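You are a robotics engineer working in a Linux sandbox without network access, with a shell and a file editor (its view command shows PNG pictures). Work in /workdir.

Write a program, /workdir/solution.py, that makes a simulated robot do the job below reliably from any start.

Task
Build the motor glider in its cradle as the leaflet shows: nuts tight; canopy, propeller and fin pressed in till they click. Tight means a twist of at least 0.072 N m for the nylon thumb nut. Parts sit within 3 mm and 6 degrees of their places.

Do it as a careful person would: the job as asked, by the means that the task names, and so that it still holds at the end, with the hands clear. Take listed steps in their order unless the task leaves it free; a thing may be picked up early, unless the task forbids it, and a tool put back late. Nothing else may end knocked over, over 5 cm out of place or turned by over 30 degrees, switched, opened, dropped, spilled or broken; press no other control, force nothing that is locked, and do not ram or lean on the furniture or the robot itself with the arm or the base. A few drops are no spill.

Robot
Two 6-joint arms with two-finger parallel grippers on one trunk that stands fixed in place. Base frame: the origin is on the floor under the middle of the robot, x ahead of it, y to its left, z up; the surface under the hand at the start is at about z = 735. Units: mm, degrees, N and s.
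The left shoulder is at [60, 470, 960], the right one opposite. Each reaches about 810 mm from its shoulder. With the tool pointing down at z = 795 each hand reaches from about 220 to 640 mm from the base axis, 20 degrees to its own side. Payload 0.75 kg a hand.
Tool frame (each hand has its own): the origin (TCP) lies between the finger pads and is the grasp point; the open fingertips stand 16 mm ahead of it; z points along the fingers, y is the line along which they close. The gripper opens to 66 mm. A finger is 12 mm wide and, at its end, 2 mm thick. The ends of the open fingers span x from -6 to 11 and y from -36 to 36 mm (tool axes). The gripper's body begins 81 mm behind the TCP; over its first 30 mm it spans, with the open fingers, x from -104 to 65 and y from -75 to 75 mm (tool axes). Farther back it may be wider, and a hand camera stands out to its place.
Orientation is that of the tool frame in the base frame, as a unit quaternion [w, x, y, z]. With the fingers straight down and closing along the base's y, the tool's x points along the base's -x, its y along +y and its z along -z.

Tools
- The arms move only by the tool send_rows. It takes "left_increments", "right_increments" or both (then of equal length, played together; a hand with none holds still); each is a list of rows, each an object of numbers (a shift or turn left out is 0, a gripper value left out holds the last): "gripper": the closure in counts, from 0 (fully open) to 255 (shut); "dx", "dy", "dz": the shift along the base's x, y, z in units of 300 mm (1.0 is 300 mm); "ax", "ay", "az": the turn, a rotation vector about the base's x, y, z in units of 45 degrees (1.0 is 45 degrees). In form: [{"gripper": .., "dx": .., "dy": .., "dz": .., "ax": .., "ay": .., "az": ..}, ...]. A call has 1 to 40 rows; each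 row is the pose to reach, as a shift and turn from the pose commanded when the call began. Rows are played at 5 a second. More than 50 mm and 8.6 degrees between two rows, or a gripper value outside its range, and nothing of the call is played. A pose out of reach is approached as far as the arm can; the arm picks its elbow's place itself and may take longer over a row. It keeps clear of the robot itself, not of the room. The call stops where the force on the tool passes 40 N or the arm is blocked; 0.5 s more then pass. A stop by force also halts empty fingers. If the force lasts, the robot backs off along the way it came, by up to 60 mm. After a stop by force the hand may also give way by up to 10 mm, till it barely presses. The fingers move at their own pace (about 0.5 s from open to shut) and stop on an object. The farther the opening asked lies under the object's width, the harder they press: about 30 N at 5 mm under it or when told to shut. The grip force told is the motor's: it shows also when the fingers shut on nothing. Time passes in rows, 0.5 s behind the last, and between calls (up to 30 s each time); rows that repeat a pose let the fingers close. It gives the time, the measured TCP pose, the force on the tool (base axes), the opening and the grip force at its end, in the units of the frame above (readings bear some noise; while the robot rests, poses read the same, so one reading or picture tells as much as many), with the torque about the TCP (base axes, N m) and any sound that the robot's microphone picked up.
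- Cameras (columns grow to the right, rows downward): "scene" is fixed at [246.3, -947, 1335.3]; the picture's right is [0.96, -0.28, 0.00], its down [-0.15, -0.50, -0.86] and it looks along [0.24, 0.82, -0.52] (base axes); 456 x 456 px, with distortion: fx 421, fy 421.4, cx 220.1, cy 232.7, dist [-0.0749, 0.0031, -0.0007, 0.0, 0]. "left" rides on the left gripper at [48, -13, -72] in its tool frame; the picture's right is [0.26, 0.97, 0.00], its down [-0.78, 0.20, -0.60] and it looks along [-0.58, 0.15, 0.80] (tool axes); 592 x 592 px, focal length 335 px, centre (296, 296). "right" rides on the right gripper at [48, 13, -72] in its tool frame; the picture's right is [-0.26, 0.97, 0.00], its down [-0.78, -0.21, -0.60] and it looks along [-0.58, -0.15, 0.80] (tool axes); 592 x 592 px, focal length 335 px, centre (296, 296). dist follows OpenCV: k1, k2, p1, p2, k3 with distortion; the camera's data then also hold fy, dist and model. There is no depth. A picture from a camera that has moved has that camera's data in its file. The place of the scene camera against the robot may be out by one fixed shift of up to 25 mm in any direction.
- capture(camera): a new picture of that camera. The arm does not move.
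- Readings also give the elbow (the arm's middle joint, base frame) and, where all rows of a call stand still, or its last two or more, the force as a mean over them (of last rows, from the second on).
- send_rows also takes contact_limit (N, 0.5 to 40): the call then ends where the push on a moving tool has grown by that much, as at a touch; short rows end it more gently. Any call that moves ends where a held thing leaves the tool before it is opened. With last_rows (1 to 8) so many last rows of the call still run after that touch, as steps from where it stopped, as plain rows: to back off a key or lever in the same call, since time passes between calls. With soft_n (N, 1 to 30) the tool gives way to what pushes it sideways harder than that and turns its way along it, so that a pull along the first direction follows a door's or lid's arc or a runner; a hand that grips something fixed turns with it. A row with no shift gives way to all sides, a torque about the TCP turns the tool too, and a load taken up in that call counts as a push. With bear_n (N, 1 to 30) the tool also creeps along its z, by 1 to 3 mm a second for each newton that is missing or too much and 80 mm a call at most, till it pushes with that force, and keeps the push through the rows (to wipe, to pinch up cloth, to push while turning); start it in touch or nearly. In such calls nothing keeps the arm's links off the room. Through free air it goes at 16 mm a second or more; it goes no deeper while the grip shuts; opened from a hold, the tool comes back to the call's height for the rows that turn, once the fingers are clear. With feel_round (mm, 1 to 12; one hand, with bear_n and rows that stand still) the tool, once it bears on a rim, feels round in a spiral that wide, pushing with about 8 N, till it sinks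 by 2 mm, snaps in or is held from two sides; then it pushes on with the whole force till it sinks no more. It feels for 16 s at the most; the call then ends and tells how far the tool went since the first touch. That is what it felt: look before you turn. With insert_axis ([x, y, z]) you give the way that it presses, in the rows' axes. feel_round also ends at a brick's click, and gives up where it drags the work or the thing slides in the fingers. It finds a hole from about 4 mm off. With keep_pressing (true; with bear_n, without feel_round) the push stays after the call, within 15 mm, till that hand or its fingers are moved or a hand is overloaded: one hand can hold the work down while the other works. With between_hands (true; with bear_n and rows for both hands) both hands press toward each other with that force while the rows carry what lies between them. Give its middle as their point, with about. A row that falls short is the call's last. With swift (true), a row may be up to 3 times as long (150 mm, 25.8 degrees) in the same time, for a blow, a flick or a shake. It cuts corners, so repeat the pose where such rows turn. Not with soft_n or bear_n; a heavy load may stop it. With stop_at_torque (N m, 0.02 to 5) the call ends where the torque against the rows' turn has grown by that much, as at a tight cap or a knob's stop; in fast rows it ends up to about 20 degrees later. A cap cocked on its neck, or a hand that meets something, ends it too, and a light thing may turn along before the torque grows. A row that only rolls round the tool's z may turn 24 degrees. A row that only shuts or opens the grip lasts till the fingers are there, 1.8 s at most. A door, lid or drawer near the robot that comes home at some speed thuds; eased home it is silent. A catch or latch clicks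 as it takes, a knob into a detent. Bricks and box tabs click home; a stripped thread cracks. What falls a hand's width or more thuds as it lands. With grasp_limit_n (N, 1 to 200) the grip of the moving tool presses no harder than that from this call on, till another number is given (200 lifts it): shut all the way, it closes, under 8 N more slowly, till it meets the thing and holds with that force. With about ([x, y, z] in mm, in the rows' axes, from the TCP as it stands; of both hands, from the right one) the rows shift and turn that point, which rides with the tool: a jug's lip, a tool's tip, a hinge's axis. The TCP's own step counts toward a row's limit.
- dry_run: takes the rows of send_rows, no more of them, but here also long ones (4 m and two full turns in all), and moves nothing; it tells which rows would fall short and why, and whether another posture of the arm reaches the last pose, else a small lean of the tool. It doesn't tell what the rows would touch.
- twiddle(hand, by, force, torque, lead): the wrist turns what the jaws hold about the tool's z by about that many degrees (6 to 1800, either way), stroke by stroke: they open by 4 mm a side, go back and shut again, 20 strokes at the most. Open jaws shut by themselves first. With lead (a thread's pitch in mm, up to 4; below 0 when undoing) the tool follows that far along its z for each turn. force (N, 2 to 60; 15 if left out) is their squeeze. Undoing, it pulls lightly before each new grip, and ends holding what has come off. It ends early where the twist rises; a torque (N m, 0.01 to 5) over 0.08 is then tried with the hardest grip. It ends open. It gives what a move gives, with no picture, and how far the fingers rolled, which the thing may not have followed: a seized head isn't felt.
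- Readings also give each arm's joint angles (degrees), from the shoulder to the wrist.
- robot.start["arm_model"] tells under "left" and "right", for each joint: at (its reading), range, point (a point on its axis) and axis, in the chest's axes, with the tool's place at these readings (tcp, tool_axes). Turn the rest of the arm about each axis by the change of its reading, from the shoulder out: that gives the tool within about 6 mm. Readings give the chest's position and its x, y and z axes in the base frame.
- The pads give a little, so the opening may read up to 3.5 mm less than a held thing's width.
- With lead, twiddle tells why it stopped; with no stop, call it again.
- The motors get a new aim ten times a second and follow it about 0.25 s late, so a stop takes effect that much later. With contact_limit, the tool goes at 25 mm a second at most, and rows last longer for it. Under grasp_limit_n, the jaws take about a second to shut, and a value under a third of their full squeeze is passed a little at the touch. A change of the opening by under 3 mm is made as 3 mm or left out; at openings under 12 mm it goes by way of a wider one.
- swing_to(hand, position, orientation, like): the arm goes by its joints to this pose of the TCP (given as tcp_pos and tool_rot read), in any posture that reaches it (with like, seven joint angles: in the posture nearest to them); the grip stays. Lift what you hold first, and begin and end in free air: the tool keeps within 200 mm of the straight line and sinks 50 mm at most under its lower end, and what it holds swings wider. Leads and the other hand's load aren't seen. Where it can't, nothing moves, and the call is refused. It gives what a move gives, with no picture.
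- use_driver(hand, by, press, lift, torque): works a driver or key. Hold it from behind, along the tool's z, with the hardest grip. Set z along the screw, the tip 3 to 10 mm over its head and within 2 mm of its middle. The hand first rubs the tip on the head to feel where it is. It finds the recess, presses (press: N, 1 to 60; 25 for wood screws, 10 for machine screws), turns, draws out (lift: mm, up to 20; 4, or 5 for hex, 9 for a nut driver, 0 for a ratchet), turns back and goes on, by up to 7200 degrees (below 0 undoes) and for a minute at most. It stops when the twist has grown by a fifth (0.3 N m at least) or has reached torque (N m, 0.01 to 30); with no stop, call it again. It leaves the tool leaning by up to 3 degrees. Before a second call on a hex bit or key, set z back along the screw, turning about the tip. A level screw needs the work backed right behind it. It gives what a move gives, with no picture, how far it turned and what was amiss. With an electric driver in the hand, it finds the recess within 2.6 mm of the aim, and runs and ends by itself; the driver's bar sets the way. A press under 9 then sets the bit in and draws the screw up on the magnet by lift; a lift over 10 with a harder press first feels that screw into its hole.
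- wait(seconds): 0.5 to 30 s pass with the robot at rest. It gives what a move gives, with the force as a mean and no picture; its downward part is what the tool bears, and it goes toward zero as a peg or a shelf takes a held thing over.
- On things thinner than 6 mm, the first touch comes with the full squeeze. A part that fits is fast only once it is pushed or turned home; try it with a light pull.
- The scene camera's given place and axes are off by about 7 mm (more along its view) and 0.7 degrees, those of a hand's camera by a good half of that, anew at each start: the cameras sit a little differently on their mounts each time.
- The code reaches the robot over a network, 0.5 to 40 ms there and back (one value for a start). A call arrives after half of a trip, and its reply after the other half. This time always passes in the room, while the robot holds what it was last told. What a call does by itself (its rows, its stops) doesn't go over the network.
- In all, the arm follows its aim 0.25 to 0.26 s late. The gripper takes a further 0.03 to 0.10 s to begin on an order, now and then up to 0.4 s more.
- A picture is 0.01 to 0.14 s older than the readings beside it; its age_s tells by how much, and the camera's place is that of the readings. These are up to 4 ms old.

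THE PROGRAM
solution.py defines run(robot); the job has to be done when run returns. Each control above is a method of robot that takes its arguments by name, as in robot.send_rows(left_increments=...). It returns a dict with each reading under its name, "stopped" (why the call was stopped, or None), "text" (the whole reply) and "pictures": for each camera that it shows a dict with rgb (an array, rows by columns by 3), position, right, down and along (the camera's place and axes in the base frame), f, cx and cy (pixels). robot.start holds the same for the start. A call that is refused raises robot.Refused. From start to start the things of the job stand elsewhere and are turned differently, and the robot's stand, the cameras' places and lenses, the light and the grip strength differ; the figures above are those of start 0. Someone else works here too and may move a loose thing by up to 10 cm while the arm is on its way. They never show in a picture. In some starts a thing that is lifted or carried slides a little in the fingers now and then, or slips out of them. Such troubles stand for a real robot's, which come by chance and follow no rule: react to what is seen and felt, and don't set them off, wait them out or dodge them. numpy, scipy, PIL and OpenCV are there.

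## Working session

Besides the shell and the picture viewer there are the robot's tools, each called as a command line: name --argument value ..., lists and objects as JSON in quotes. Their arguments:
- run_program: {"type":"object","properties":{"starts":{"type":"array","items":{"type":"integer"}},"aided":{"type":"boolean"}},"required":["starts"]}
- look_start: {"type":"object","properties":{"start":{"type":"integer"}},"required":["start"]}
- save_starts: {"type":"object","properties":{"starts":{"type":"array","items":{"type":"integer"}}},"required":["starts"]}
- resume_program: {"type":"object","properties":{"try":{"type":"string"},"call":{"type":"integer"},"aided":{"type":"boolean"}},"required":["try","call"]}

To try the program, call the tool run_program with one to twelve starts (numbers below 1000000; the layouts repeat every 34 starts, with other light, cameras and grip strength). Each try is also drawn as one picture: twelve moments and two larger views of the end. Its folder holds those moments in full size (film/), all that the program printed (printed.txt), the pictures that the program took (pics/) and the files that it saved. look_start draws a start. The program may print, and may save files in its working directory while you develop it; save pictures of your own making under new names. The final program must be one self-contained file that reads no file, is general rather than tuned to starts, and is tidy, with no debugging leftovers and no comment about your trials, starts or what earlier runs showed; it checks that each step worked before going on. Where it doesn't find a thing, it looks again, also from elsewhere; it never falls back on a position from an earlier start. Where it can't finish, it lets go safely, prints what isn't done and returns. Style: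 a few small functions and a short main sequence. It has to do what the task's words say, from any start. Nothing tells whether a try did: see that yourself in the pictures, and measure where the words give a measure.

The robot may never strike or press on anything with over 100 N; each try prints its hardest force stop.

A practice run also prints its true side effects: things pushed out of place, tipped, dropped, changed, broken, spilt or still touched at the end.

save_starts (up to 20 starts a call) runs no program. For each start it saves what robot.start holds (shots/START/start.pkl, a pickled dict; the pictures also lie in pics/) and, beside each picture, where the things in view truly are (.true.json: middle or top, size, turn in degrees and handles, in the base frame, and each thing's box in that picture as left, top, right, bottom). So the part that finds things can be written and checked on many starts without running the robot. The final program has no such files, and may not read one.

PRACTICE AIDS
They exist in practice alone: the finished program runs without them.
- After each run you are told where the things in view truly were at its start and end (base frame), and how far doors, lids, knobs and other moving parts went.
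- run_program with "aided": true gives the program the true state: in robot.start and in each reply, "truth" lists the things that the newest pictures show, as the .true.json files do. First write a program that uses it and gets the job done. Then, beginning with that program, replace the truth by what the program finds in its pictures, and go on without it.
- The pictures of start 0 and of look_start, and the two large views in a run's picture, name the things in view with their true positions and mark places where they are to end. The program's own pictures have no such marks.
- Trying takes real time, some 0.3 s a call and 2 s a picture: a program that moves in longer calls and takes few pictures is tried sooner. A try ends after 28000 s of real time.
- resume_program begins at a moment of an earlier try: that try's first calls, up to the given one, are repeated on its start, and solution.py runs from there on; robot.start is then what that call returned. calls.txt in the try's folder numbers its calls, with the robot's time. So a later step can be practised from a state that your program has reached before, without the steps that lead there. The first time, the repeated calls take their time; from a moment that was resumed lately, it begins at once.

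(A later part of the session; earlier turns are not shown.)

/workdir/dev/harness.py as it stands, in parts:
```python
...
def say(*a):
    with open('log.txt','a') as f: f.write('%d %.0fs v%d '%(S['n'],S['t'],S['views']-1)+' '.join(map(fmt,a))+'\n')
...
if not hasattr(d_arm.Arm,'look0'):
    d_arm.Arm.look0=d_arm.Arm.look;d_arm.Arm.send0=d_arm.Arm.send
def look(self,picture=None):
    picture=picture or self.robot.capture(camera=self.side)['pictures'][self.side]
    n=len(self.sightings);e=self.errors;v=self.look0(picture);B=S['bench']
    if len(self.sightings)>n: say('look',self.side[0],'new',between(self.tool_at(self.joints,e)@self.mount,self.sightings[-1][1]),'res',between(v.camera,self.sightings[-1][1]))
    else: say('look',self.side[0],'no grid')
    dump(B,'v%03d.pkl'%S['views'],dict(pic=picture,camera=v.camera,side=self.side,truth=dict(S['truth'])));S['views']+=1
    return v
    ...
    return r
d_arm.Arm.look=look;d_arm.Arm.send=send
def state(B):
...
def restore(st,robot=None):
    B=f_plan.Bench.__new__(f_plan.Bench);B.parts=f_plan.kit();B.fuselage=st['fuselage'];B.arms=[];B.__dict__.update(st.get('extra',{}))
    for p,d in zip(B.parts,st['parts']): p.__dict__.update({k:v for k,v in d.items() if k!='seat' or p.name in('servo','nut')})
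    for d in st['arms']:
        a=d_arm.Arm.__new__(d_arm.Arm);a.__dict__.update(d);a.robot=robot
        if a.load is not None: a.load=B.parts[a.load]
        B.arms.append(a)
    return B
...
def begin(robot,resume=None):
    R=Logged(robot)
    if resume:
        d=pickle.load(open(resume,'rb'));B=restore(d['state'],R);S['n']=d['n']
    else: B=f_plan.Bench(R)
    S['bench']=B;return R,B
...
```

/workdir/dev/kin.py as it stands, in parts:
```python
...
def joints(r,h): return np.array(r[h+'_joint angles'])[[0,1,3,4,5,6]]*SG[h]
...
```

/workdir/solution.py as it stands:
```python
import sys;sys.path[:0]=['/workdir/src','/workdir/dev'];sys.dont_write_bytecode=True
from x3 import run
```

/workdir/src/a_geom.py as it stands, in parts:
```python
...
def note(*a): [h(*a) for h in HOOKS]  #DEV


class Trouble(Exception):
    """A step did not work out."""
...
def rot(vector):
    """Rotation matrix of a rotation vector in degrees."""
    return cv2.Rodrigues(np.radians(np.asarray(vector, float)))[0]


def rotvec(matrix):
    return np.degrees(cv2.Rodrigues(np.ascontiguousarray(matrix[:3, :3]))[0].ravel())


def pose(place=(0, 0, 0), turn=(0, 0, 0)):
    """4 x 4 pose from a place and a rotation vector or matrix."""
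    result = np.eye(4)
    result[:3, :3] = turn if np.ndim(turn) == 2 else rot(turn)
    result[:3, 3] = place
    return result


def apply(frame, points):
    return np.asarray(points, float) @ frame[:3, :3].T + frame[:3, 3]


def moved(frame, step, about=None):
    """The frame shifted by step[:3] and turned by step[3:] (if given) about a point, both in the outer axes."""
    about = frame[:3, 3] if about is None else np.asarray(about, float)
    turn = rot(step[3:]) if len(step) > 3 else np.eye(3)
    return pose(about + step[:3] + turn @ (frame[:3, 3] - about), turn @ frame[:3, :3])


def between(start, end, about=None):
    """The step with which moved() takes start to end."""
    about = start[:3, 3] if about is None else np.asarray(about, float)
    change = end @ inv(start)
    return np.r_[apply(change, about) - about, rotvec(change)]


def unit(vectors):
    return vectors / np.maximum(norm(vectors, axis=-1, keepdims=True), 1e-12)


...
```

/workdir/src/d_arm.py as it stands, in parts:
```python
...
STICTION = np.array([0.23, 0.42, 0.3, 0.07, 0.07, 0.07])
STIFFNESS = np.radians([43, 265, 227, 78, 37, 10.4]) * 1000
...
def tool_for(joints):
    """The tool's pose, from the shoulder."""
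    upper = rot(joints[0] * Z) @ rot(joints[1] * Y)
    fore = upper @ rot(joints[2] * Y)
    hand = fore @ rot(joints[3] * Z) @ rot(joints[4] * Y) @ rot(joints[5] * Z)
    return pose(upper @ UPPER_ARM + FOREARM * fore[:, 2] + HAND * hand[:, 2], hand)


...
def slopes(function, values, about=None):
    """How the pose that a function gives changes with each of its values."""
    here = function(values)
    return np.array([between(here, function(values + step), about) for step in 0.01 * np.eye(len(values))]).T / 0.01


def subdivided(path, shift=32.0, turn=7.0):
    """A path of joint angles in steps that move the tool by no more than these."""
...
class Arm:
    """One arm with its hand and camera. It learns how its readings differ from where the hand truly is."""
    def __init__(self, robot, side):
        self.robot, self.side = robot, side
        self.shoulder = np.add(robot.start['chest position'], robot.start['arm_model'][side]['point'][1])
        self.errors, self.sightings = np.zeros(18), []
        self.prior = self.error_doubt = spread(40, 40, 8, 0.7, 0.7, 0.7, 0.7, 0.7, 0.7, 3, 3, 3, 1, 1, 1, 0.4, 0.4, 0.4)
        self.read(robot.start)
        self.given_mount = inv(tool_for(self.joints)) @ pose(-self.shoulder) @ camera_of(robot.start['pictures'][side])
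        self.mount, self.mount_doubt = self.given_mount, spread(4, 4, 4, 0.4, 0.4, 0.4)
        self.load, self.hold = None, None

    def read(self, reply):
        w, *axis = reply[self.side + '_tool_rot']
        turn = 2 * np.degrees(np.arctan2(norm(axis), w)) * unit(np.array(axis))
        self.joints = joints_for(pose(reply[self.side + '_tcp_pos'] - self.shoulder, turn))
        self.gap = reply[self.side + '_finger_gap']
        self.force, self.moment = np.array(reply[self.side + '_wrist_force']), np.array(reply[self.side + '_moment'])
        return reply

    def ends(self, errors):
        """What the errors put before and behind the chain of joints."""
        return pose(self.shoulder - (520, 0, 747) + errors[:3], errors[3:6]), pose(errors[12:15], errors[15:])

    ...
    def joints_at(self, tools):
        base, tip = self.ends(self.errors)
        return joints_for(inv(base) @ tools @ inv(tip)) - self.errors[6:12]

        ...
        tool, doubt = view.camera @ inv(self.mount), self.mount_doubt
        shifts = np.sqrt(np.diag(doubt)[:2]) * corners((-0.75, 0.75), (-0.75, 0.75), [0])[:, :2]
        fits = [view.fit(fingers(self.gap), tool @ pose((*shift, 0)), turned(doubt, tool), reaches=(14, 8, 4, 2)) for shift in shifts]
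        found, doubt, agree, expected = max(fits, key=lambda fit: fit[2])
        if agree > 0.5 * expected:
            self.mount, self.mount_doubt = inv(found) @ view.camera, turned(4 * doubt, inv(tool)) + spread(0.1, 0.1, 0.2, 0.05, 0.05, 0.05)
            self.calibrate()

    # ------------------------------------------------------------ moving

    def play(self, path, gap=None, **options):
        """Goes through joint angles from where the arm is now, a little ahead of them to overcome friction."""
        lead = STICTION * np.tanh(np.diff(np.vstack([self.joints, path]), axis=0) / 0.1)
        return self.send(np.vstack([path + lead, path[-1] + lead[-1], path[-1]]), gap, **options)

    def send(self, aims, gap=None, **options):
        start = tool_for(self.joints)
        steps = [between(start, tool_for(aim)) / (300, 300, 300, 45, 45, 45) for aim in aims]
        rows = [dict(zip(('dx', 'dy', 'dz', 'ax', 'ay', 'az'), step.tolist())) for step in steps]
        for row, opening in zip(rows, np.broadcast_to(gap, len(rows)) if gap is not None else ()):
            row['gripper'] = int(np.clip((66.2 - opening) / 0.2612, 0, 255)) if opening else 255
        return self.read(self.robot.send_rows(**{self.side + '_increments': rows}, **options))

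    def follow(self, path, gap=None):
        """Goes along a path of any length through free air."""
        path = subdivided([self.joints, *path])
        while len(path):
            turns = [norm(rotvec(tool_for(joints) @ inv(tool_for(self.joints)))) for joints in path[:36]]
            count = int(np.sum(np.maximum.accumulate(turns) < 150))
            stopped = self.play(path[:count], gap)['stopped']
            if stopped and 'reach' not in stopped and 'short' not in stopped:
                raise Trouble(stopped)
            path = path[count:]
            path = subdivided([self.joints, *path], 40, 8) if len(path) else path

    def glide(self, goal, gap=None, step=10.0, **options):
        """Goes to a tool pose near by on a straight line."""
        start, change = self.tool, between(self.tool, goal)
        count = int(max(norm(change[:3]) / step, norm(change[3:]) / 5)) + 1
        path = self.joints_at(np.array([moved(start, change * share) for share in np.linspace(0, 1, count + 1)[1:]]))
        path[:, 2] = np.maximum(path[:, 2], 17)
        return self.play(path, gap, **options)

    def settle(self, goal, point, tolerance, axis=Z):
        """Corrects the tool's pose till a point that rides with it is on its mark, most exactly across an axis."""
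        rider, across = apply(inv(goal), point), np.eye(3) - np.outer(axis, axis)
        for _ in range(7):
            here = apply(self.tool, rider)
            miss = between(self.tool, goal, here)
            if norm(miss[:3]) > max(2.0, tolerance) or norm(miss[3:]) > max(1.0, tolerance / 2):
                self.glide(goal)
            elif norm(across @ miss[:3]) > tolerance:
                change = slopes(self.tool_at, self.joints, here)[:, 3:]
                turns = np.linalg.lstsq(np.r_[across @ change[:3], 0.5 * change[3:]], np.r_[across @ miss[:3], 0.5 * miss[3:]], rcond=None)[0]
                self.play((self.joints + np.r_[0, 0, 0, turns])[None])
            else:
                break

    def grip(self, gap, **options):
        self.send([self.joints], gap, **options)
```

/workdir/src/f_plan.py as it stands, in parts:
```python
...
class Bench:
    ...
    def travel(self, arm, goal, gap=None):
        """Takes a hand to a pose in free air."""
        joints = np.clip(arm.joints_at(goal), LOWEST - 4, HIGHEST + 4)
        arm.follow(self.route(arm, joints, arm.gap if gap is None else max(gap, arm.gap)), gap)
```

```bash
cd /workdir; for d in $(ls -d runs/* | tail -1); do echo $d; cut -d' ' -f4- $d/log.txt; done
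```

```text
runs/016_start3
90.00 roll1.5 q2 [0.5 0.77 0.79 0.88 0.89 0.94] q3 [-1.13 -1.01 -1. -0.88 -0.88 -0.88] q4 [ 0.06 -0.31 -0.09 -0.24 -0.03 -0.17] q5 [1.23 1.35 1.27 1.4 0.97 1.42]
90.00 roll8 q2 [0.75 0.81 0.92 0.97 0.89 0.95] q3 [-1.26 -1.13 -1.12 -1.13 -1.13 -1.13] q4 [-0.1 -0.24 0.07 -0.06 -0.03 -0.29] q5 [1.57 1.48 1.38 1.61 1.5 1.61]
90.00 roll8slow q2 [0.8 0.76 0.76 0.95 0.89 0.82] q3 [-1.12 -1.12 -1.12 -1.13 -1. -1.01] q4 [ 0.4 0.44 0.33 -0.02 0.02 -0.17] q5 [1.72 1.6 1.47 1.15 1.05 1.4 ]
90.00 y3 q2 [0.82 0.82 0.85 0.86 0.77 0.77] q3 [-1.01 -1.01 -1.01 -1.01 -1.01 -1.01] q4 [-0.17 -0.17 -0.29 -0.31 -0.15 -0.15] q5 [1.28 1.28 1.29 1.29 1.28 1.28]
90.00 z3 q2 [0.92 0.92 0.95 0.92 0.97 0.97] q3 [-1.01 -1.01 -1.01 -1.01 -1.01 -1.01] q4 [-0.22 -0.22 -0.23 -0.33 -0.24 -0.28] q5 [1.28 1.28 1.27 1.27 1.27 1.27]
90.00 x3 q2 [0.97 1. 1.12 1.14 1.08 0.96] q3 [-1.01 -1.01 -1.01 -1.01 -1.01 -1.01] q4 [-0.28 -0.29 -0.35 -0.23 -0.27 -0.21] q5 [1.26 1.26 1.22 1.22 1.22 1.23]
90.00 w4 q2 [0.98 0.86 0.83 0.92 0.95 0.95] q3 [-1. -1.12 -1.12 -1.13 -1. -1.01] q4 [ 0.15 0.42 0.45 0.06 0.03 -0.08] q5 [0.97 0.93 1.07 1.07 1. 1. ]
90.00 none q2 [0.95 0.95 0.95] q3 [-1.01 -1.01 -1.01] q4 [-0.08 -0.07 -0.07] q5 [1. 1. 1.]
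38.00 roll1.5 q2 [-0.92 -0.4 -0.98 -0.66 -0.63 -1.45] q3 [ 0.01 -0.18 0.06 0.04 -0.01 -0.09] q4 [ 0.06 -0.45 0.3 -0.08 -0.27 0.79] q5 [0.46 0.18 0.21 0.32 0.58 0.35]
38.00 roll8 q2 [-0.82 -0.44 -0.74 -0.82 -0.47 -0.2 ] q3 [-0.02 -0.07 -0.23 -0.08 -0.1 -0.01] q4 [ 0.07 -0.28 0.3 0.33 -0.05 -0.48] q5 [0.65 0.31 0.51 0.34 0.45 0.56]
38.00 roll8slow q2 [-0.8 -1.01 -0.48 -0.1 -0.41 -1.14] q3 [-0.1 -0.1 -0.06 -0.09 -0.06 -0.07] q4 [ 0.36 0.24 -0.22 -0.62 -0.24 0.32] q5 [0.45 0.44 0.27 0.42 0.28 0.31]
38.00 y3 q2 [-0.96 -0.95 -0.95 -1.26 -1.42 -1.19] q3 [-0.07 -0.06 -0.06 -0.07 -0.1 -0.1 ] q4 [0.12 0.24 0.24 0.78 0.8 0.57] q5 [0.3 0.29 0.29 0.3 0.45 0.45]
38.00 z3 q2 [-1.19 -1.27 -1.44 -2.08 -1.21 -0.73] q3 [-0.1 -0.06 0.09 0.08 0.11 0.11] q4 [0.57 0.4 0.76 1. 0.52 0.27] q5 [0.45 0.29 0.11 0.21 0.08 0.07]
38.00 x3 q2 [-0.42 -1.28 -1.65 -1.44 -1.6 -1.32] q3 [0.1 0.09 0.08 0.08 0.11 0.09] q4 [-0.22 0.4 0.58 0.42 0.45 0.42] q5 [0.09 0.19 0.2 0.2 0.07 0.18]
38.00 w4 q2 [-0.5 -1.61 -1.61 -1.47 -1.43 -0.82] q3 [-0.14 -0.14 -0.03 -0.14 0.09 -0.05] q4 [ 0.17 1.11 0.99 1.05 1.05 -0.02] q5 [0.14 0.12 0.21 0.13 0.18 0.25]
38.00 none q2 [-0.56 -0.48 -0.48] q3 [-0.05 -0.04 -0.04] q4 [-0.28 -0.32 -0.32] q5 [0.25 0.24 0.24]
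```

```bash
cd /workdir; cat > dev/x3.py <<'E'
from harness import *
from h_job import *
def run(robot):
    R,B=begin(robot);a=B.arms[0];rng=np.random.default_rng(1)
    K=('dx','dy','dz','ax','ay','az')
    def rows(ds,**o): return a.read(R.send_rows(left_increments=[dict(zip(K,(np.r_[d,0,0,0][:6]/(300,300,300,45,45,45)).tolist())) for d in ds],**o))
    for q in ([0,50,38,0,70,0.],):
        q=np.array(q);a.follow([q]);T0=tool_for(q);O=np.zeros(6);J=slopes(tool_for,q)
        def test(tag,ds,n=8,**o):
            L=[]
            for i in range(n): r=rows(ds,**o);L.append(a.joints-q)
            L=np.array(L);say(q[2],tag,'q1',L[:,1],'q2',L[:,2],'q4',L[:,4],'q5',L[:,5])
        roll=J[:,5]
        for o in (dict(soft_n=30),dict(contact_limit=40),dict(swift=True)):
            say(o)
            test('w4',[2*J[:,4],O],**o);test('w4 .1',[.1*J[:,4]],**o);test('w4 -.1',[-.1*J[:,4]],**o)
        T=tool_for(a.joints)
        for i in range(10):
            G=tool_for(q+np.r_[0,0,0,0,.1*i,0]);v=rotvec(G);h=np.radians(norm(v))/2
            r=a.read(R.swing_to(hand='left',position=(G[:3,3]+a.shoulder).tolist(),orientation=[float(np.cos(h)),*(np.sin(h)*unit(v)).tolist()]));say('swing',a.joints-q)
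E

```

```text
(no output)
```

run_program --starts '[3]'

```text
start 3: the program ran to its end; ended at 71 s after 83 calls; force stops 0; side effects: none; picture: runs/017_start3/film.png
truly, at the start (base frame, mm): slim battery middle [534.0, 296.0, 757.0], turned -26.0 degrees; glider receiver middle [701.0, 365.0, 757.0], turned 109.0 degrees; tail servo middle [535.0, -372.0, 760.0], turned -40.0 degrees; tail servo middle [522.0, -201.0, 760.0], turned 33.0 degrees; glider wing middle [440.0, -20.0, 769.0], turned 0.0 degrees; glider tailplane middle [575.0, -304.0, 759.0], turned -90.0 degrees; glider canopy middle [594.0, 207.0, 759.0], turned -170.0 degrees; nylon thumb nut middle [636.0, 384.0, 753.0], turned 153.0 degrees; nylon thumb nut middle [639.0, -74.0, 753.0], turned -139.0 degrees; glider fin middle [655.0, -408.0, 789.0], turned -90.0 degrees; glider propeller middle [557.0, 361.0, 768.0], turned -180.0 degrees; glider fuselage middle [570.0, -24.0, 815.0], turned -90.0 degrees; blue project board middle [555.0, -20.0, 771.0], turned -90.0 degrees
truly, at the end (base frame, mm): slim battery middle [534.0, 296.0, 757.0], turned -26.0 degrees; glider receiver middle [701.0, 365.0, 757.0], turned 109.0 degrees; tail servo middle [535.0, -372.0, 760.0], turned -40.0 degrees; tail servo middle [522.0, -201.0, 760.0], turned 33.0 degrees; glider wing middle [440.0, -20.0, 769.0], turned 0.0 degrees; glider tailplane middle [575.0, -304.0, 759.0], turned -90.0 degrees; glider canopy middle [594.0, 207.0, 759.0], turned -170.0 degrees; nylon thumb nut middle [636.0, 384.0, 753.0], turned 153.0 degrees; nylon thumb nut middle [639.0, -74.0, 753.0], turned -139.0 degrees; glider fin middle [655.0, -408.0, 789.0], turned -90.0 degrees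; glider propeller middle [557.0, 361.0, 768.0], turned -180.0 degrees; drone prop middle [810.0, 714.0, 953.0], turned 1.0 degrees; carbon arm middle [941.0, 685.0, 952.0], turned 4.0 degrees; glider fuselage middle [570.0, -24.0, 815.0], turned -90.0 degrees; racing drone middle [508.0, 781.0, 963.0], turned -2.0 degrees; blue project board middle [555.0, -20.0, 771.0], turned -90.0 degrees
```

```bash
cd /workdir; for d in $(ls -d runs/* | tail -1); do echo $d; cut -d' ' -f2,4- $d/log.txt; done
```

```text
runs/017_start3
5s {'soft_n': 30}
13s 38.00 w4 q1 [0.56 0.49 0.54 0.58 0.47 0.54 0.46 0.57] q2 [0.63 1.1 0.96 0.71 1.13 1.04 1.16 0.84] q4 [-0.16 -0.08 -0.12 0.09 -0.57 0.15 -0.23 0.43] q5 [0.3 0.38 0.34 0.34 0.49 0.5 0.56 0.52]
18s 38.00 w4 .1 q1 [0.61 0.51 0.51 0.51 0.49 0.49 0.54 0.43] q2 [0.72 0.96 0.93 0.95 1.03 1.01 0.9 1.17] q4 [ 0.5 0.14 -0.17 -0.18 0.32 0.34 0.28 0.01] q5 [0.52 0.5 0.5 0.5 0.49 0.49 0.48 0.49]
24s 38.00 w4 -.1 q1 [0.43 0.54 0.41 0.44 0.48 0.49 0.51 0.51] q2 [1.17 0.96 1.24 0.97 0.88 0.82 1.07 1.09] q4 [ 0.01 0.22 0.19 0.45 0.5 0.53 -0.3 -0.32] q5 [0.48 0.48 0.49 0.48 0.47 0.47 0.43 0.43]
24s {'contact_limit': 40}
33s 38.00 w4 q1 [0.46 0.45 0.55 0.5 0.47 0.4 0.4 0.43] q2 [1.16 1.34 1.09 1.08 0.58 1.16 1.54 1.2 ] q4 [-0.23 0.05 -0.37 0.15 0.33 -0.4 -0.45 -0.01] q5 [0.56 0.6 0.42 0.48 0.41 0.43 0.45 0.42]
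39s 38.00 w4 .1 q1 [0.43 0.39 0.39 0.35 0.35 0.36 0.4 0.5 ] q2 [1.18 1.26 1.28 1.37 1.37 1.13 1.03 1.04] q4 [-0.34 -0.37 -0.39 -0.45 -0.45 0.37 0.43 0.19] q5 [0.43 0.43 0.43 0.43 0.42 0.41 0.41 0.42]
44s 38.00 w4 -.1 q1 [0.39 0.39 0.41 0.38 0.42 0.46 0.37 0.28] q2 [1.25 1.25 0.95 0.4 0.3 0.22 0.45 0.89] q4 [-0.03 -0.03 0.47 0.84 0.89 0.93 0.21 -0.49] q5 [0.42 0.42 0.41 0.53 0.53 0.4 0.49 0.54]
44s {'swift': True}
52s 38.00 w4 q1 [0.33 0.33 0.41 0.43 0.4 0.44 0.34 0.35] q2 [1.04 1.31 1.12 1.13 1.05 1.49 1.83 2.1 ] q4 [-0.21 -0.13 -0.02 -0.53 0.16 -0.43 -0.78 -0.85] q5 [0.4 0.51 0.43 0.4 0.53 0.56 0.45 0.54]
58s 38.00 w4 .1 q1 [0.33 0.42 0.46 0.32 0.32 0.32 0.4 0.42] q2 [2.33 2.07 1. 1.11 1.11 1.09 0.79 0.53] q4 [-1.16 -0.76 0.51 0.19 0.19 0.21 0.66 0.89] q5 [0.42 0.41 0.36 0.42 0.42 0.42 0.43 0.41]
64s 38.00 w4 -.1 q1 [0.38 0.38 0.44 0.39 0.35 0.39 0.41 0.37] q2 [0.63 0.63 0.51 0.28 0.43 0.66 0.87 0.96] q4 [ 0.83 0.83 1.02 0.83 0.38 -0.25 -0.36 -0.42] q5 [0.41 0.41 0.41 0.45 0.3 0.51 0.47 0.47]
64s swing [ 0.32 0.4 1.12 -0.26 -0.37 0.48]
65s swing [ 0.3 0.79 0.76 -0.13 0.3 0.44]
66s swing [ 0.29 0.79 0.74 -0.13 0.32 0.43]
67s swing [ 0.29 0.79 0.76 -0.13 0.3 0.43]
67s swing [ 0.28 0.79 0.76 -0.12 0.3 0.42]
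68s swing [ 0.28 0.79 0.78 -0.12 0.28 0.42]
69s swing [ 0.3 0.82 0.81 -0.01 0.92 0.42]
70s swing [ 0.31 0.65 1.17 -0.03 0.6 0.54]
70s swing [ 0.3 0.69 1.07 -0.03 0.65 0.53]
71s swing [0.26 0.79 0.93 0.01 0.47 0.37]
```

```bash
cd /workdir
python3 - <<'E'
import re
s=open('/workdir/src/d_arm.py').read()
i=s.index("    # ------------------------------------------------------------ moving")
s=s[:i]+'''    # ------------------------------------------------------------ moving

    def step(self, steps, gap=None, **options):
        """Sends shifts and turns from the pose last commanded."""
        rows = [dict(zip(('dx', 'dy', 'dz', 'ax', 'ay', 'az'), step)) for step in (np.array(steps) / (300, 300, 300, 45, 45, 45)).tolist()]
        for row, opening in zip(rows, np.broadcast_to(gap, len(rows)) if gap is not None else ()):
            row['gripper'] = int(np.clip((66.2 - opening) / 0.2612, 0, 255)) if opening else 255
        reply = self.read(self.robot.send_rows(**{self.side + '_increments': rows}, **options))
        if self.aim is not None:
            self.aim = None if reply['stopped'] else moved(self.aim, steps[-1])
        return reply

    def send(self, aims, gap=None, touching=False, **options):
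        """Sends joint angles. In free air the arm is taken to be where it was last sent; in touch its aim is kept track of."""
        start = tool_for(self.joints) if self.aim is None else self.aim
        self.aim = start if touching else None
        return self.step([between(start, tool_for(aim)) for aim in aims], gap, **options)

    def play(self, path, gap=None, **options):
        """Goes through joint angles from where the arm is now, a little ahead of them to overcome friction."""
        lead = STICTION * np.tanh(np.diff(np.vstack([self.joints, path]), axis=0) / 0.1)
        return self.send(np.vstack([path + lead, path[-1] + lead[-1], path[-1]]), gap, **options)

    def follow(self, path, gap=None):
        """Goes along a path of any length through free air."""
        path = subdivided([self.joints, *path])
        while len(path):
            turns = [norm(rotvec(tool_for(joints) @ inv(tool_for(self.joints)))) for joints in path[:36]]
            count = int(np.sum(np.maximum.accumulate(turns) < 150))
            stopped = self.play(path[:count], gap)['stopped']
            if stopped and 'reach' not in stopped and 'short' not in stopped:
                raise Trouble(stopped)
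            path = path[count:]
            path = subdivided([self.joints, *path], 40, 8) if len(path) else path

    def glide(self, goal, gap=None, step=10.0, **options):
        """Goes to a tool pose near by on a straight line."""
        start, change = self.tool, between(self.tool, goal)
        count = int(max(norm(change[:3]) / step, norm(change[3:]) / 5)) + 1
        path = self.joints_at(np.array([moved(start, change * share) for share in np.linspace(0, 1, count + 1)[1:]]))
        path[:, 2] = np.maximum(path[:, 2], 17)
        return self.play(path, gap, **options)

    def nudge(self, shift):
        """A short slow shift without any turn, which the arm follows most exactly."""
        shift, round_waist = self.ends(self.errors)[0][:3, :3].T @ shift, rot(self.joints[0] * Z) @ Y
        lead = 2.0 * np.tanh(shift @ round_waist / 0.6) * round_waist
        shares = np.linspace(0, 1, int(norm(shift) / 2.5) + 2)[1:]
        return self.step([np.r_[step, 0, 0, 0] for step in [*(share * shift + lead for share in shares), shift + lead, shift]])

    def settle(self, goal, point, across, along, way=Z):
        """Corrects the tool's pose till a point that rides with it is within tolerances across and along a way."""
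        rider = apply(inv(goal), point)
        for count in range(9):
            miss = between(self.tool, goal, apply(self.tool, rider))
            ahead = miss[:3] @ way
            note('settle', -miss)  #DEV
            if norm(miss[3:]) > 1.2 + 0.2 * count or norm(miss[:3]) > 25:
                self.glide(goal)
            elif norm(miss[:3] - ahead * way) > across * (1 + count / 8) or abs(ahead) > along:
                self.nudge(miss[:3] - ahead * way * (1 if abs(ahead) < along else 0.2))
            else:
                return True
        return False

    def giving(self, force, point):
        """How far beyond its joint angles the arm must aim to push with a force at a point."""
        return np.degrees(slopes(self.tool_at, self.joints, point)[:3].T @ force) / STIFFNESS

    def grip(self, gap, **options):
        self.step([np.zeros(6)], gap, **options)
'''
s=s.replace("self.load, self.hold = None, None","self.load = self.hold = self.aim = None")
open('/workdir/src/d_arm.py','w').write(s)
s=open('/workdir/dev/harness.py').read()
s=s.replace(";d_arm.Arm.send0=d_arm.Arm.send","").replace(";d_arm.Arm.send=send","")
s=re.sub(r"def send\(self.*?    return r\n","",s,flags=re.S)
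s=s.replace("a.__dict__.update(d);","a.aim=None;a.__dict__.update(d);")
open('/workdir/dev/harness.py','w').write(s)
E
cat > dev/x4.py <<'E'
from harness import *
from h_job import *
from x1 import startup
def run(robot):
    R,B=begin(robot,'/workdir/runs/009_start0/cp_seen.pkl');a=B.arms[0];B.arms[0].read(robot.start) if 'left_tcp_pos' in robot.start else 0
    for lean in (0,35):
        R0=rot(-20*Z)@rot(-lean*Y)@np.diag([-1.,1,-1]);p=np.array([90,260,0.]);G=pose(p-R0@np.array([-.8 if lean else 4,0,15]),R0)
        B.travel(a,pose(30*Z)@G,0);a.look();a.glide(pose(8*Z)@G);a.settle(pose(2*Z)@G,p,1,1.5)
        q0=a.joints_at(G);say('q',q0,'F',a.force)
        for F in ((0,0,-2),(0,0,-5),(0,0,-10),(0,0,-15),(0,0,-20),(0,0,-25),(0,0,-20),(0,4,-20),(0,-4,-20),(4,0,-20),(-4,0,-20),(0,0,-10),(0,0,-2)):
            aim=q0+a.giving(np.array(F,float),p);a.send([aim]*3,touching=True);say(F,'F',a.force,a.moment,'dq',a.joints-q0,'d',between(G,a.tool,p))
            if F==(0,0,-25) or F==(0,0,-2): 
                e=a.errors;n=len(a.sightings);a.look();a.errors=e;del a.sightings[n:]
        a.glide(pose(30*Z)@G)
E
sed -i 's/from x3/from x4/' solution.py
```

```text
(no output)
```

resume_program --try "009_start0" --call 12 --aided true

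```text
start 0: the program crashed; ended at 42 s after 23 calls; force stops 0; side effects: pb glider is still touched; picture: runs/018_start0/film.png
truly, at the start (base frame, mm): slim battery middle [461.0, 189.0, 757.0], turned 68.0 degrees; glider receiver middle [589.0, 348.0, 757.0], turned 80.0 degrees; tail servo middle [394.0, -507.0, 760.0], turned 123.0 degrees; tail servo middle [346.0, -396.0, 760.0], turned 98.0 degrees; glider wing middle [340.0, -70.0, 769.0], turned 0.0 degrees; glider tailplane middle [475.0, -354.0, 759.0], turned -90.0 degrees; glider canopy middle [532.0, -7.0, 759.0], turned -123.0 degrees; nylon thumb nut middle [519.0, -125.0, 753.0], turned 34.0 degrees; nylon thumb nut middle [557.0, -115.0, 753.0], turned -164.0 degrees; glider fin middle [555.0, -458.0, 789.0], turned -90.0 degrees; glider propeller middle [457.0, 311.0, 768.0], turned -180.0 degrees; glider fuselage middle [470.0, -74.0, 815.0], turned -90.0 degrees; blue project board middle [455.0, -70.0, 771.0], turned -90.0 degrees
truly, at the end (base frame, mm): tail servo middle [394.0, -507.0, 760.0], turned 123.0 degrees; tail servo middle [346.0, -396.0, 760.0], turned 98.0 degrees; glider wing middle [340.0, -70.0, 769.0], turned 0.0 degrees; glider tailplane middle [475.0, -354.0, 759.0], turned -90.0 degrees; glider canopy middle [532.0, -7.0, 759.0], turned -123.0 degrees; nylon thumb nut middle [519.0, -125.0, 753.0], turned 34.0 degrees; nylon thumb nut middle [557.0, -115.0, 753.0], turned -164.0 degrees; glider fin middle [555.0, -458.0, 789.0], turned -90.0 degrees; glider fuselage middle [470.0, -73.0, 815.0], turned -90.0 degrees; blue project board middle [455.0, -70.0, 771.0], turned -90.0 degrees
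Traceback (most recent call last):
  File "/workdir/dev/x4.py", line 11, in run
    aim=q0+a.giving(np.array(F,float),p);a.send([aim]*3,touching=True);say(F,'F',a.force,a.moment,'dq',a.joints-q0,'d',between(G,a.tool,p))
                                         ~~~~~~^^^^^^^^^^^^^^^^^^^^^^^
  File "/workdir/src/d_arm.py", line 163, in send
    return self.step([between(start, tool_for(aim)) for aim in aims], gap, **options)
           ~~~~~~~~~^^^^^^^^^^^^^^^^^^^^^^^^^^^^^^^^^^^^^^^^^^^^^^^^^^^^^^^^^^^^^^^^^
  File "/workdir/src/d_arm.py", line 154, in step
    reply = self.read(self.robot.send_rows(**{self.side + '_increments': rows}, **options))
                      ~~~~~~~~~~~~~~~~~~~~^^^^^^^^^^^^^^^^^^^^^^^^^^^^^^^^^^^^^^^^^^^^^^^^
  File "/workdir/dev/harness.py", line 18, in call
    r=getattr(s.r,name)(**k);S['n']+=1;S['t']=r.get('time',S['t']);s.keep(r)
Refused: row 1 steps farther than a row can; nothing moved
```

```bash
cd /workdir; for d in $(ls -d runs/* | tail -1); do echo $d; cut -d' ' -f4- $d/log.txt; done
```

```text
runs/018_start0
look l new [-0.39 0.54 -0.92 -0.02 -0.03 -0.02] res [ 0.06 0.02 -0.14 -0.02 -0.02 -0.01]
settle [ 0.84 -0.32 5.4 -0.03 -0.21 -0.4 ]
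settle [ 3.23 -1.73 5.15 -0.39 -0.84 -0.4 ]
settle [-0.96 0.99 -2.94 -0.19 -0.42 -0.51]
settle [-1.96 1.74 -2.01 -0. -0.1 -0.4 ]
settle [ 1.1 -0.98 3.68 -0.19 -0.42 -0.4 ]
settle [ 2.78 -1.75 2.53 -0.41 -0.95 -0.29]
settle [-1.13 0.27 -2.95 -0.21 -0.53 -0.28]
settle [-1.89 0.69 -2.93 -0.16 -0.31 -0.4 ]
settle [-2.39 1.18 -1.7 0.13 -0.01 -0.4 ]
q [-30.04 56.89 54.64 0.45 68.23 -6.37] F [-3.3 1.2 0.5]
(0, 0, -2) F [-3.5 2. 1.9] [-0.04 -0.03 0.01] dq [-0.06 0.05 0.1 0.25 -0.06 -0.09] d [-0.32 0.5 -1. 0.25 -0.04 -0.06]
look l new [ 0.37 -0.04 0.27 0.02 0.01 0.01] res [ 0.19 -0.02 0.11 0.01 0.01 0.01]
(0, 0, -5) F [-1.7 1.2 4. ] [-0.07 -0.08 0. ] dq [ 0.04 0.19 -0.17 -0.03 0.11 0.01] d [ 0.04 0.34 -0.99 0.04 0.12 0.05]
(0, 0, -10) F [-2. 1.2 11.3] [ 0.02 -0.01 0.02] dq [ 0.02 0.24 -0.25 0.09 0.18 -0.06] d [ 0.14 0.47 -1.09 0.16 0.1 0.05]
(0, 0, -15) F [-3.3 1. 15.4] [-0.04 0. 0.03] dq [ 0.02 0.24 -0.25 0.09 0.18 -0.06] d [ 0.14 0.47 -1.09 0.16 0.1 0.05]
(0, 0, -20) F [-1.9 0. 19.2] [-0.04 0.01 0.01] dq [ 0.02 0.34 -0.43 0.05 0.36 -0.05] d [ 0.01 0.38 -1.28 0.18 0.21 0.04]
(0, 0, -25) F [-0.2 0.5 24.5] [ 0.02 0. -0.04] dq [ 0.01 0.23 -0.21 0.09 0.13 -0.07] d [ 0.04 0.47 -1.29 0.16 0.1 0.05]
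look l new [-0.13 -0.13 0.68 0.01 -0.02 -0. ] res [-0.16 -0.05 0.41 0.01 -0.01 -0. ]
(0, 0, -20) F [-1. 1. 18.6] [-0.02 0. 0.03] dq [-0. 0.23 -0.19 0.09 0.13 -0.08] d [-0.06 0.37 -1.29 0.16 0.1 0.05]
(0, 4, -20) F [-0.6 -5.3 17.7] [-0.14 -0.17 -0.07] dq [ 0.11 0.35 -0.47 -0.22 0.42 0.01] d [-0.04 0.41 -1.17 -0.02 0.37 0.18]
```

```bash
cd /workdir
cat > dev/x3.py <<'E'
from harness import *
from h_job import *
def run(robot):
    R,B=begin(robot);a=B.arms[0];rng=np.random.default_rng(1)
    def rows(ds,**o): return a.step([np.r_[d,0,0,0][:6] for d in ds],**o)
    for q in ([-35,50,36,5,70,-35.],[-30,40,58,15,60,-20.],[-20,25,85,0,65,-20.]):
        q=np.array(q);a.follow([q]);tan=rot(q[0]*Z)@Y;rad=rot(q[0]*Z)@X;T0=tool_for(q);a.follow([q]);T0=tool_for(a.joints)
        for mode in ('r4','r9','sym'):
          E=[];D=[];F=[]
          for trial in range(3):
            goal=moved(T0,np.r_[rng.uniform(-3,3,3),0,0,0])
            for it in range(4):
                s=between(tool_for(a.joints),goal)[:3]
                if mode=='sym':
                    J=slopes(tool_for,a.joints);d=J[:3]@np.r_[.4,.8,-.6,np.linalg.solve(J[3:,3:],-J[3:,:3]@(.4,.8,-.6))]
                    rows([s+d]*3+[s-d]*3+[s])
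                else:
                    d=14*Z+8*tan-int(mode[1])*rad;rows([s+d*k for k in(1,1,1,.7,.45,.2,0)])
                e=between(goal,tool_for(a.joints))[:3]@rot(q[0]*Z);(E if it else F).append(e)
            h=tool_for(a.joints);rows([-1.5*Z,-3*Z,-4.5*Z]);D.append(between(h,tool_for(a.joints))[:3]@rot(q[0]*Z))
          say(q[2],mode,'rms',np.sqrt(np.mean(np.square(E),0)).round(1),'max',np.abs(E).max(0).round(1),'first',np.abs(F).max(0).round(1),'down',np.array(D).round(1))
E
sed -i 's/from x4/from x3/' solution.py
```

```text
(no output)
```

run_program --starts '[3,6]'

```text
start 3: the program ran to its end; ended at 248 s after 141 calls; force stops 0; side effects: none; picture: runs/019_start3/film.png
truly, at the start (base frame, mm): slim battery middle [534.0, 296.0, 757.0], turned -26.0 degrees; glider receiver middle [701.0, 365.0, 757.0], turned 109.0 degrees; tail servo middle [535.0, -372.0, 760.0], turned -40.0 degrees; tail servo middle [522.0, -201.0, 760.0], turned 33.0 degrees; glider wing middle [440.0, -20.0, 769.0], turned 0.0 degrees; glider tailplane middle [575.0, -304.0, 759.0], turned -90.0 degrees; glider canopy middle [594.0, 207.0, 759.0], turned -170.0 degrees; nylon thumb nut middle [636.0, 384.0, 753.0], turned 153.0 degrees; nylon thumb nut middle [639.0, -74.0, 753.0], turned -139.0 degrees; glider fin middle [655.0, -408.0, 789.0], turned -90.0 degrees; glider propeller middle [557.0, 361.0, 768.0], turned -180.0 degrees; glider fuselage middle [570.0, -24.0, 815.0], turned -90.0 degrees; blue project board middle [555.0, -20.0, 771.0], turned -90.0 degrees
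truly, at the end (base frame, mm): slim battery middle [534.0, 296.0, 757.0], turned -26.0 degrees; glider receiver middle [701.0, 365.0, 757.0], turned 109.0 degrees; tail servo middle [535.0, -372.0, 760.0], turned -40.0 degrees; tail servo middle [522.0, -201.0, 760.0], turned 33.0 degrees; glider wing middle [440.0, -20.0, 769.0], turned 0.0 degrees; glider tailplane middle [575.0, -304.0, 759.0], turned -90.0 degrees; glider canopy middle [594.0, 207.0, 759.0], turned -170.0 degrees; nylon thumb nut middle [636.0, 384.0, 753.0], turned 153.0 degrees; nylon thumb nut middle [639.0, -74.0, 753.0], turned -139.0 degrees; glider fin middle [655.0, -408.0, 789.0], turned -90.0 degrees; glider propeller middle [557.0, 361.0, 768.0], turned -180.0 degrees; glider fuselage middle [570.0, -24.0, 815.0], turned -90.0 degrees; blue project board middle [555.0, -20.0, 771.0], turned -90.0 degrees; carbon arm middle [299.0, 684.0, 952.0], turned 3.0 degrees; drone prop middle [696.0, 709.0, 953.0], turned -7.0 degrees

start 6: the program ran to its end; ended at 250 s after 141 calls; force stops 0; side effects: none; picture: runs/019_start6/film.png
truly, at the start (base frame, mm): slim battery middle [423.0, 212.0, 757.0], turned -67.0 degrees; glider receiver middle [529.0, 69.0, 757.0], turned -49.0 degrees; tail servo middle [407.0, -199.0, 760.0], turned -68.0 degrees; tail servo middle [312.0, -448.0, 760.0], turned 48.0 degrees; glider wing middle [340.0, -70.0, 769.0], turned 0.0 degrees; glider tailplane middle [475.0, -354.0, 759.0], turned -90.0 degrees; glider canopy middle [519.0, 189.0, 759.0], turned 94.0 degrees; nylon thumb nut middle [557.0, 301.0, 753.0], turned -88.0 degrees; glider fin middle [555.0, -458.0, 789.0], turned -90.0 degrees; glider propeller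 middle [457.0, 311.0, 768.0], turned -180.0 degrees; glider fuselage middle [470.0, -74.0, 815.0], turned -90.0 degrees; blue project board middle [455.0, -70.0, 771.0], turned -90.0 degrees
truly, at the end (base frame, mm): slim battery middle [423.0, 212.0, 757.0], turned -67.0 degrees; glider receiver middle [529.0, 69.0, 757.0], turned -49.0 degrees; tail servo middle [407.0, -199.0, 760.0], turned -68.0 degrees; tail servo middle [312.0, -448.0, 760.0], turned 48.0 degrees; glider wing middle [340.0, -70.0, 769.0], turned 0.0 degrees; glider tailplane middle [475.0, -354.0, 759.0], turned -90.0 degrees; glider canopy middle [519.0, 189.0, 759.0], turned 94.0 degrees; nylon thumb nut middle [557.0, 301.0, 753.0], turned -88.0 degrees; glider fin middle [555.0, -458.0, 789.0], turned -90.0 degrees; glider propeller middle [457.0, 311.0, 768.0], turned -180.0 degrees; glider fuselage middle [470.0, -74.0, 815.0], turned -90.0 degrees; blue project board middle [455.0, -70.0, 771.0], turned -90.0 degrees; racing drone middle [408.0, 731.0, 963.0], turned -2.0 degrees
```

```bash
cd /workdir; for d in $(ls -d runs/* | tail -2); do echo $d; cut -d' ' -f4- $d/log.txt; done
```

```text
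runs/019_start3
36.00 r4 rms [0.6 0.9 2.2] max [1.2 1.3 3.1] first [1.4 1.3 2.1] down [[-0.2 0.1 -7.5] [ 2.3 0. -4.2] [ 0.9 -0.4 -6. ]]
36.00 r9 rms [0.7 1.5 0.6] max [1.5 3.3 1.1] first [2. 1.9 1.6] down [[ 2.7 -0.3 -2.2] [ 1.9 -1.8 -2.7] [ 1.9 -0. -0.6]]
36.00 sym rms [1. 1. 4.6] max [2. 1.7 8.3] first [ 1.7 3.8 11.4] down [[ 1.4 0. 0.4] [ 2.4 0.2 2. ] [ 1.7 -0. -1.8]]
58.00 r4 rms [1.3 0.7 2.5] max [2.8 1.6 6. ] first [2.6 4.4 5.1] down [[ 0.5 -0.6 -2.6] [ 2.1 -0.2 -0. ] [ 2.7 -0.2 -0. ]]
58.00 r9 rms [1.2 0.7 0.8] max [2.2 1.1 1.6] first [3.1 0.9 6.1] down [[ 1.7 0.1 -2.8] [ 2. -0. -3.3] [ 1.2 -0.3 -1. ]]
58.00 sym rms [1. 0.8 1.9] max [1.8 1.4 3.3] first [ 3.1 4. 10.1] down [[ 2. -0.3 0.8] [ 1.8 -0.3 0.6] [ 2.1 -0.4 0.3]]
85.00 r4 rms [1.3 0.5 1.6] max [2.7 1.2 2.8] first [2.7 3.6 7. ] down [[ 1.2 0. -3.8] [ 2.1 -0.6 -2.2] [ 2.1 -0.1 -1.5]]
85.00 r9 rms [0.8 1.1 0.9] max [1.5 2.4 1.7] first [2.4 1.5 2.3] down [[ 2.3 0. -3. ] [ 2.7 -0.6 -3.2] [ 2.5 -0.6 -1.1]]
85.00 sym rms [0.3 1.6 0.5] max [0.5 2.5 1.2] first [2.4 3.1 4.6] down [[ 2.2 0.2 -0.1] [ 2.6 0.1 0. ] [ 2. 0.2 -0.9]]
runs/019_start6
36.00 r4 rms [1. 0.6 3.4] max [1.9 1.1 6.7] first [1.5 1.5 9.1] down [[-0. -0.3 -5.6] [ 0.6 -0.3 -7.1] [ 0.3 -0.4 -6.7]]
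36.00 r9 rms [0.6 0.7 0.5] max [1.1 1.1 0.9] first [2.7 0.5 3.3] down [[ 1. -0.2 -4. ] [ 1.5 -0. -1.8] [ 2.4 -0.3 -1.3]]
36.00 sym rms [1.1 1.2 5.1] max [2.5 2.8 9.2] first [ 0.7 2.8 12. ] down [[ 1.1 -0.1 -2.1] [ 0.4 0.1 -6.7] [ 1.1 -0.3 -8.4]]
58.00 r4 rms [1.5 0.9 2.5] max [2.8 1.8 5.4] first [ 1.4 1.5 11. ] down [[ 2.3 -0.3 0.5] [ 0.9 -0.2 -2.8] [ 1.7 -0.1 -1.4]]
58.00 r9 rms [0.8 0.7 0.7] max [1.6 1.3 1.2] first [3.4 0.9 5.9] down [[ 2.5 -0.2 0.2] [ 1.9 -0.3 -0.2] [ 2. -0.2 -1.2]]
58.00 sym rms [1. 0.8 1.2] max [1.8 1.3 2.3] first [2.3 5.3 8.3] down [[ 2.2 -0.6 -0.1] [ 1.5 -0.4 0.6] [ 1.9 -0.3 0.8]]
85.00 r4 rms [1.3 0.7 1.5] max [2.3 1.4 2.7] first [3.7 3.6 5. ] down [[-0.3 -0.9 -4. ] [-0.2 -0.3 -4.3] [ 2.9 -0.2 -2.8]]
85.00 r9 rms [0.6 0.7 0.4] max [0.9 1.4 0.9] first [4.3 1.1 4.3] down [[ 3.1 -1. -1. ] [ 2.5 0.2 -1.7] [ 1.7 -0.2 -2.4]]
85.00 sym rms [0.6 0.7 0.8] max [1. 1.7 1.4] first [2.6 2.2 4.9] down [[ 2.3 -0.1 0.1] [ 1.7 -0.1 0.5] [ 1.6 -0.2 0. ]]
```

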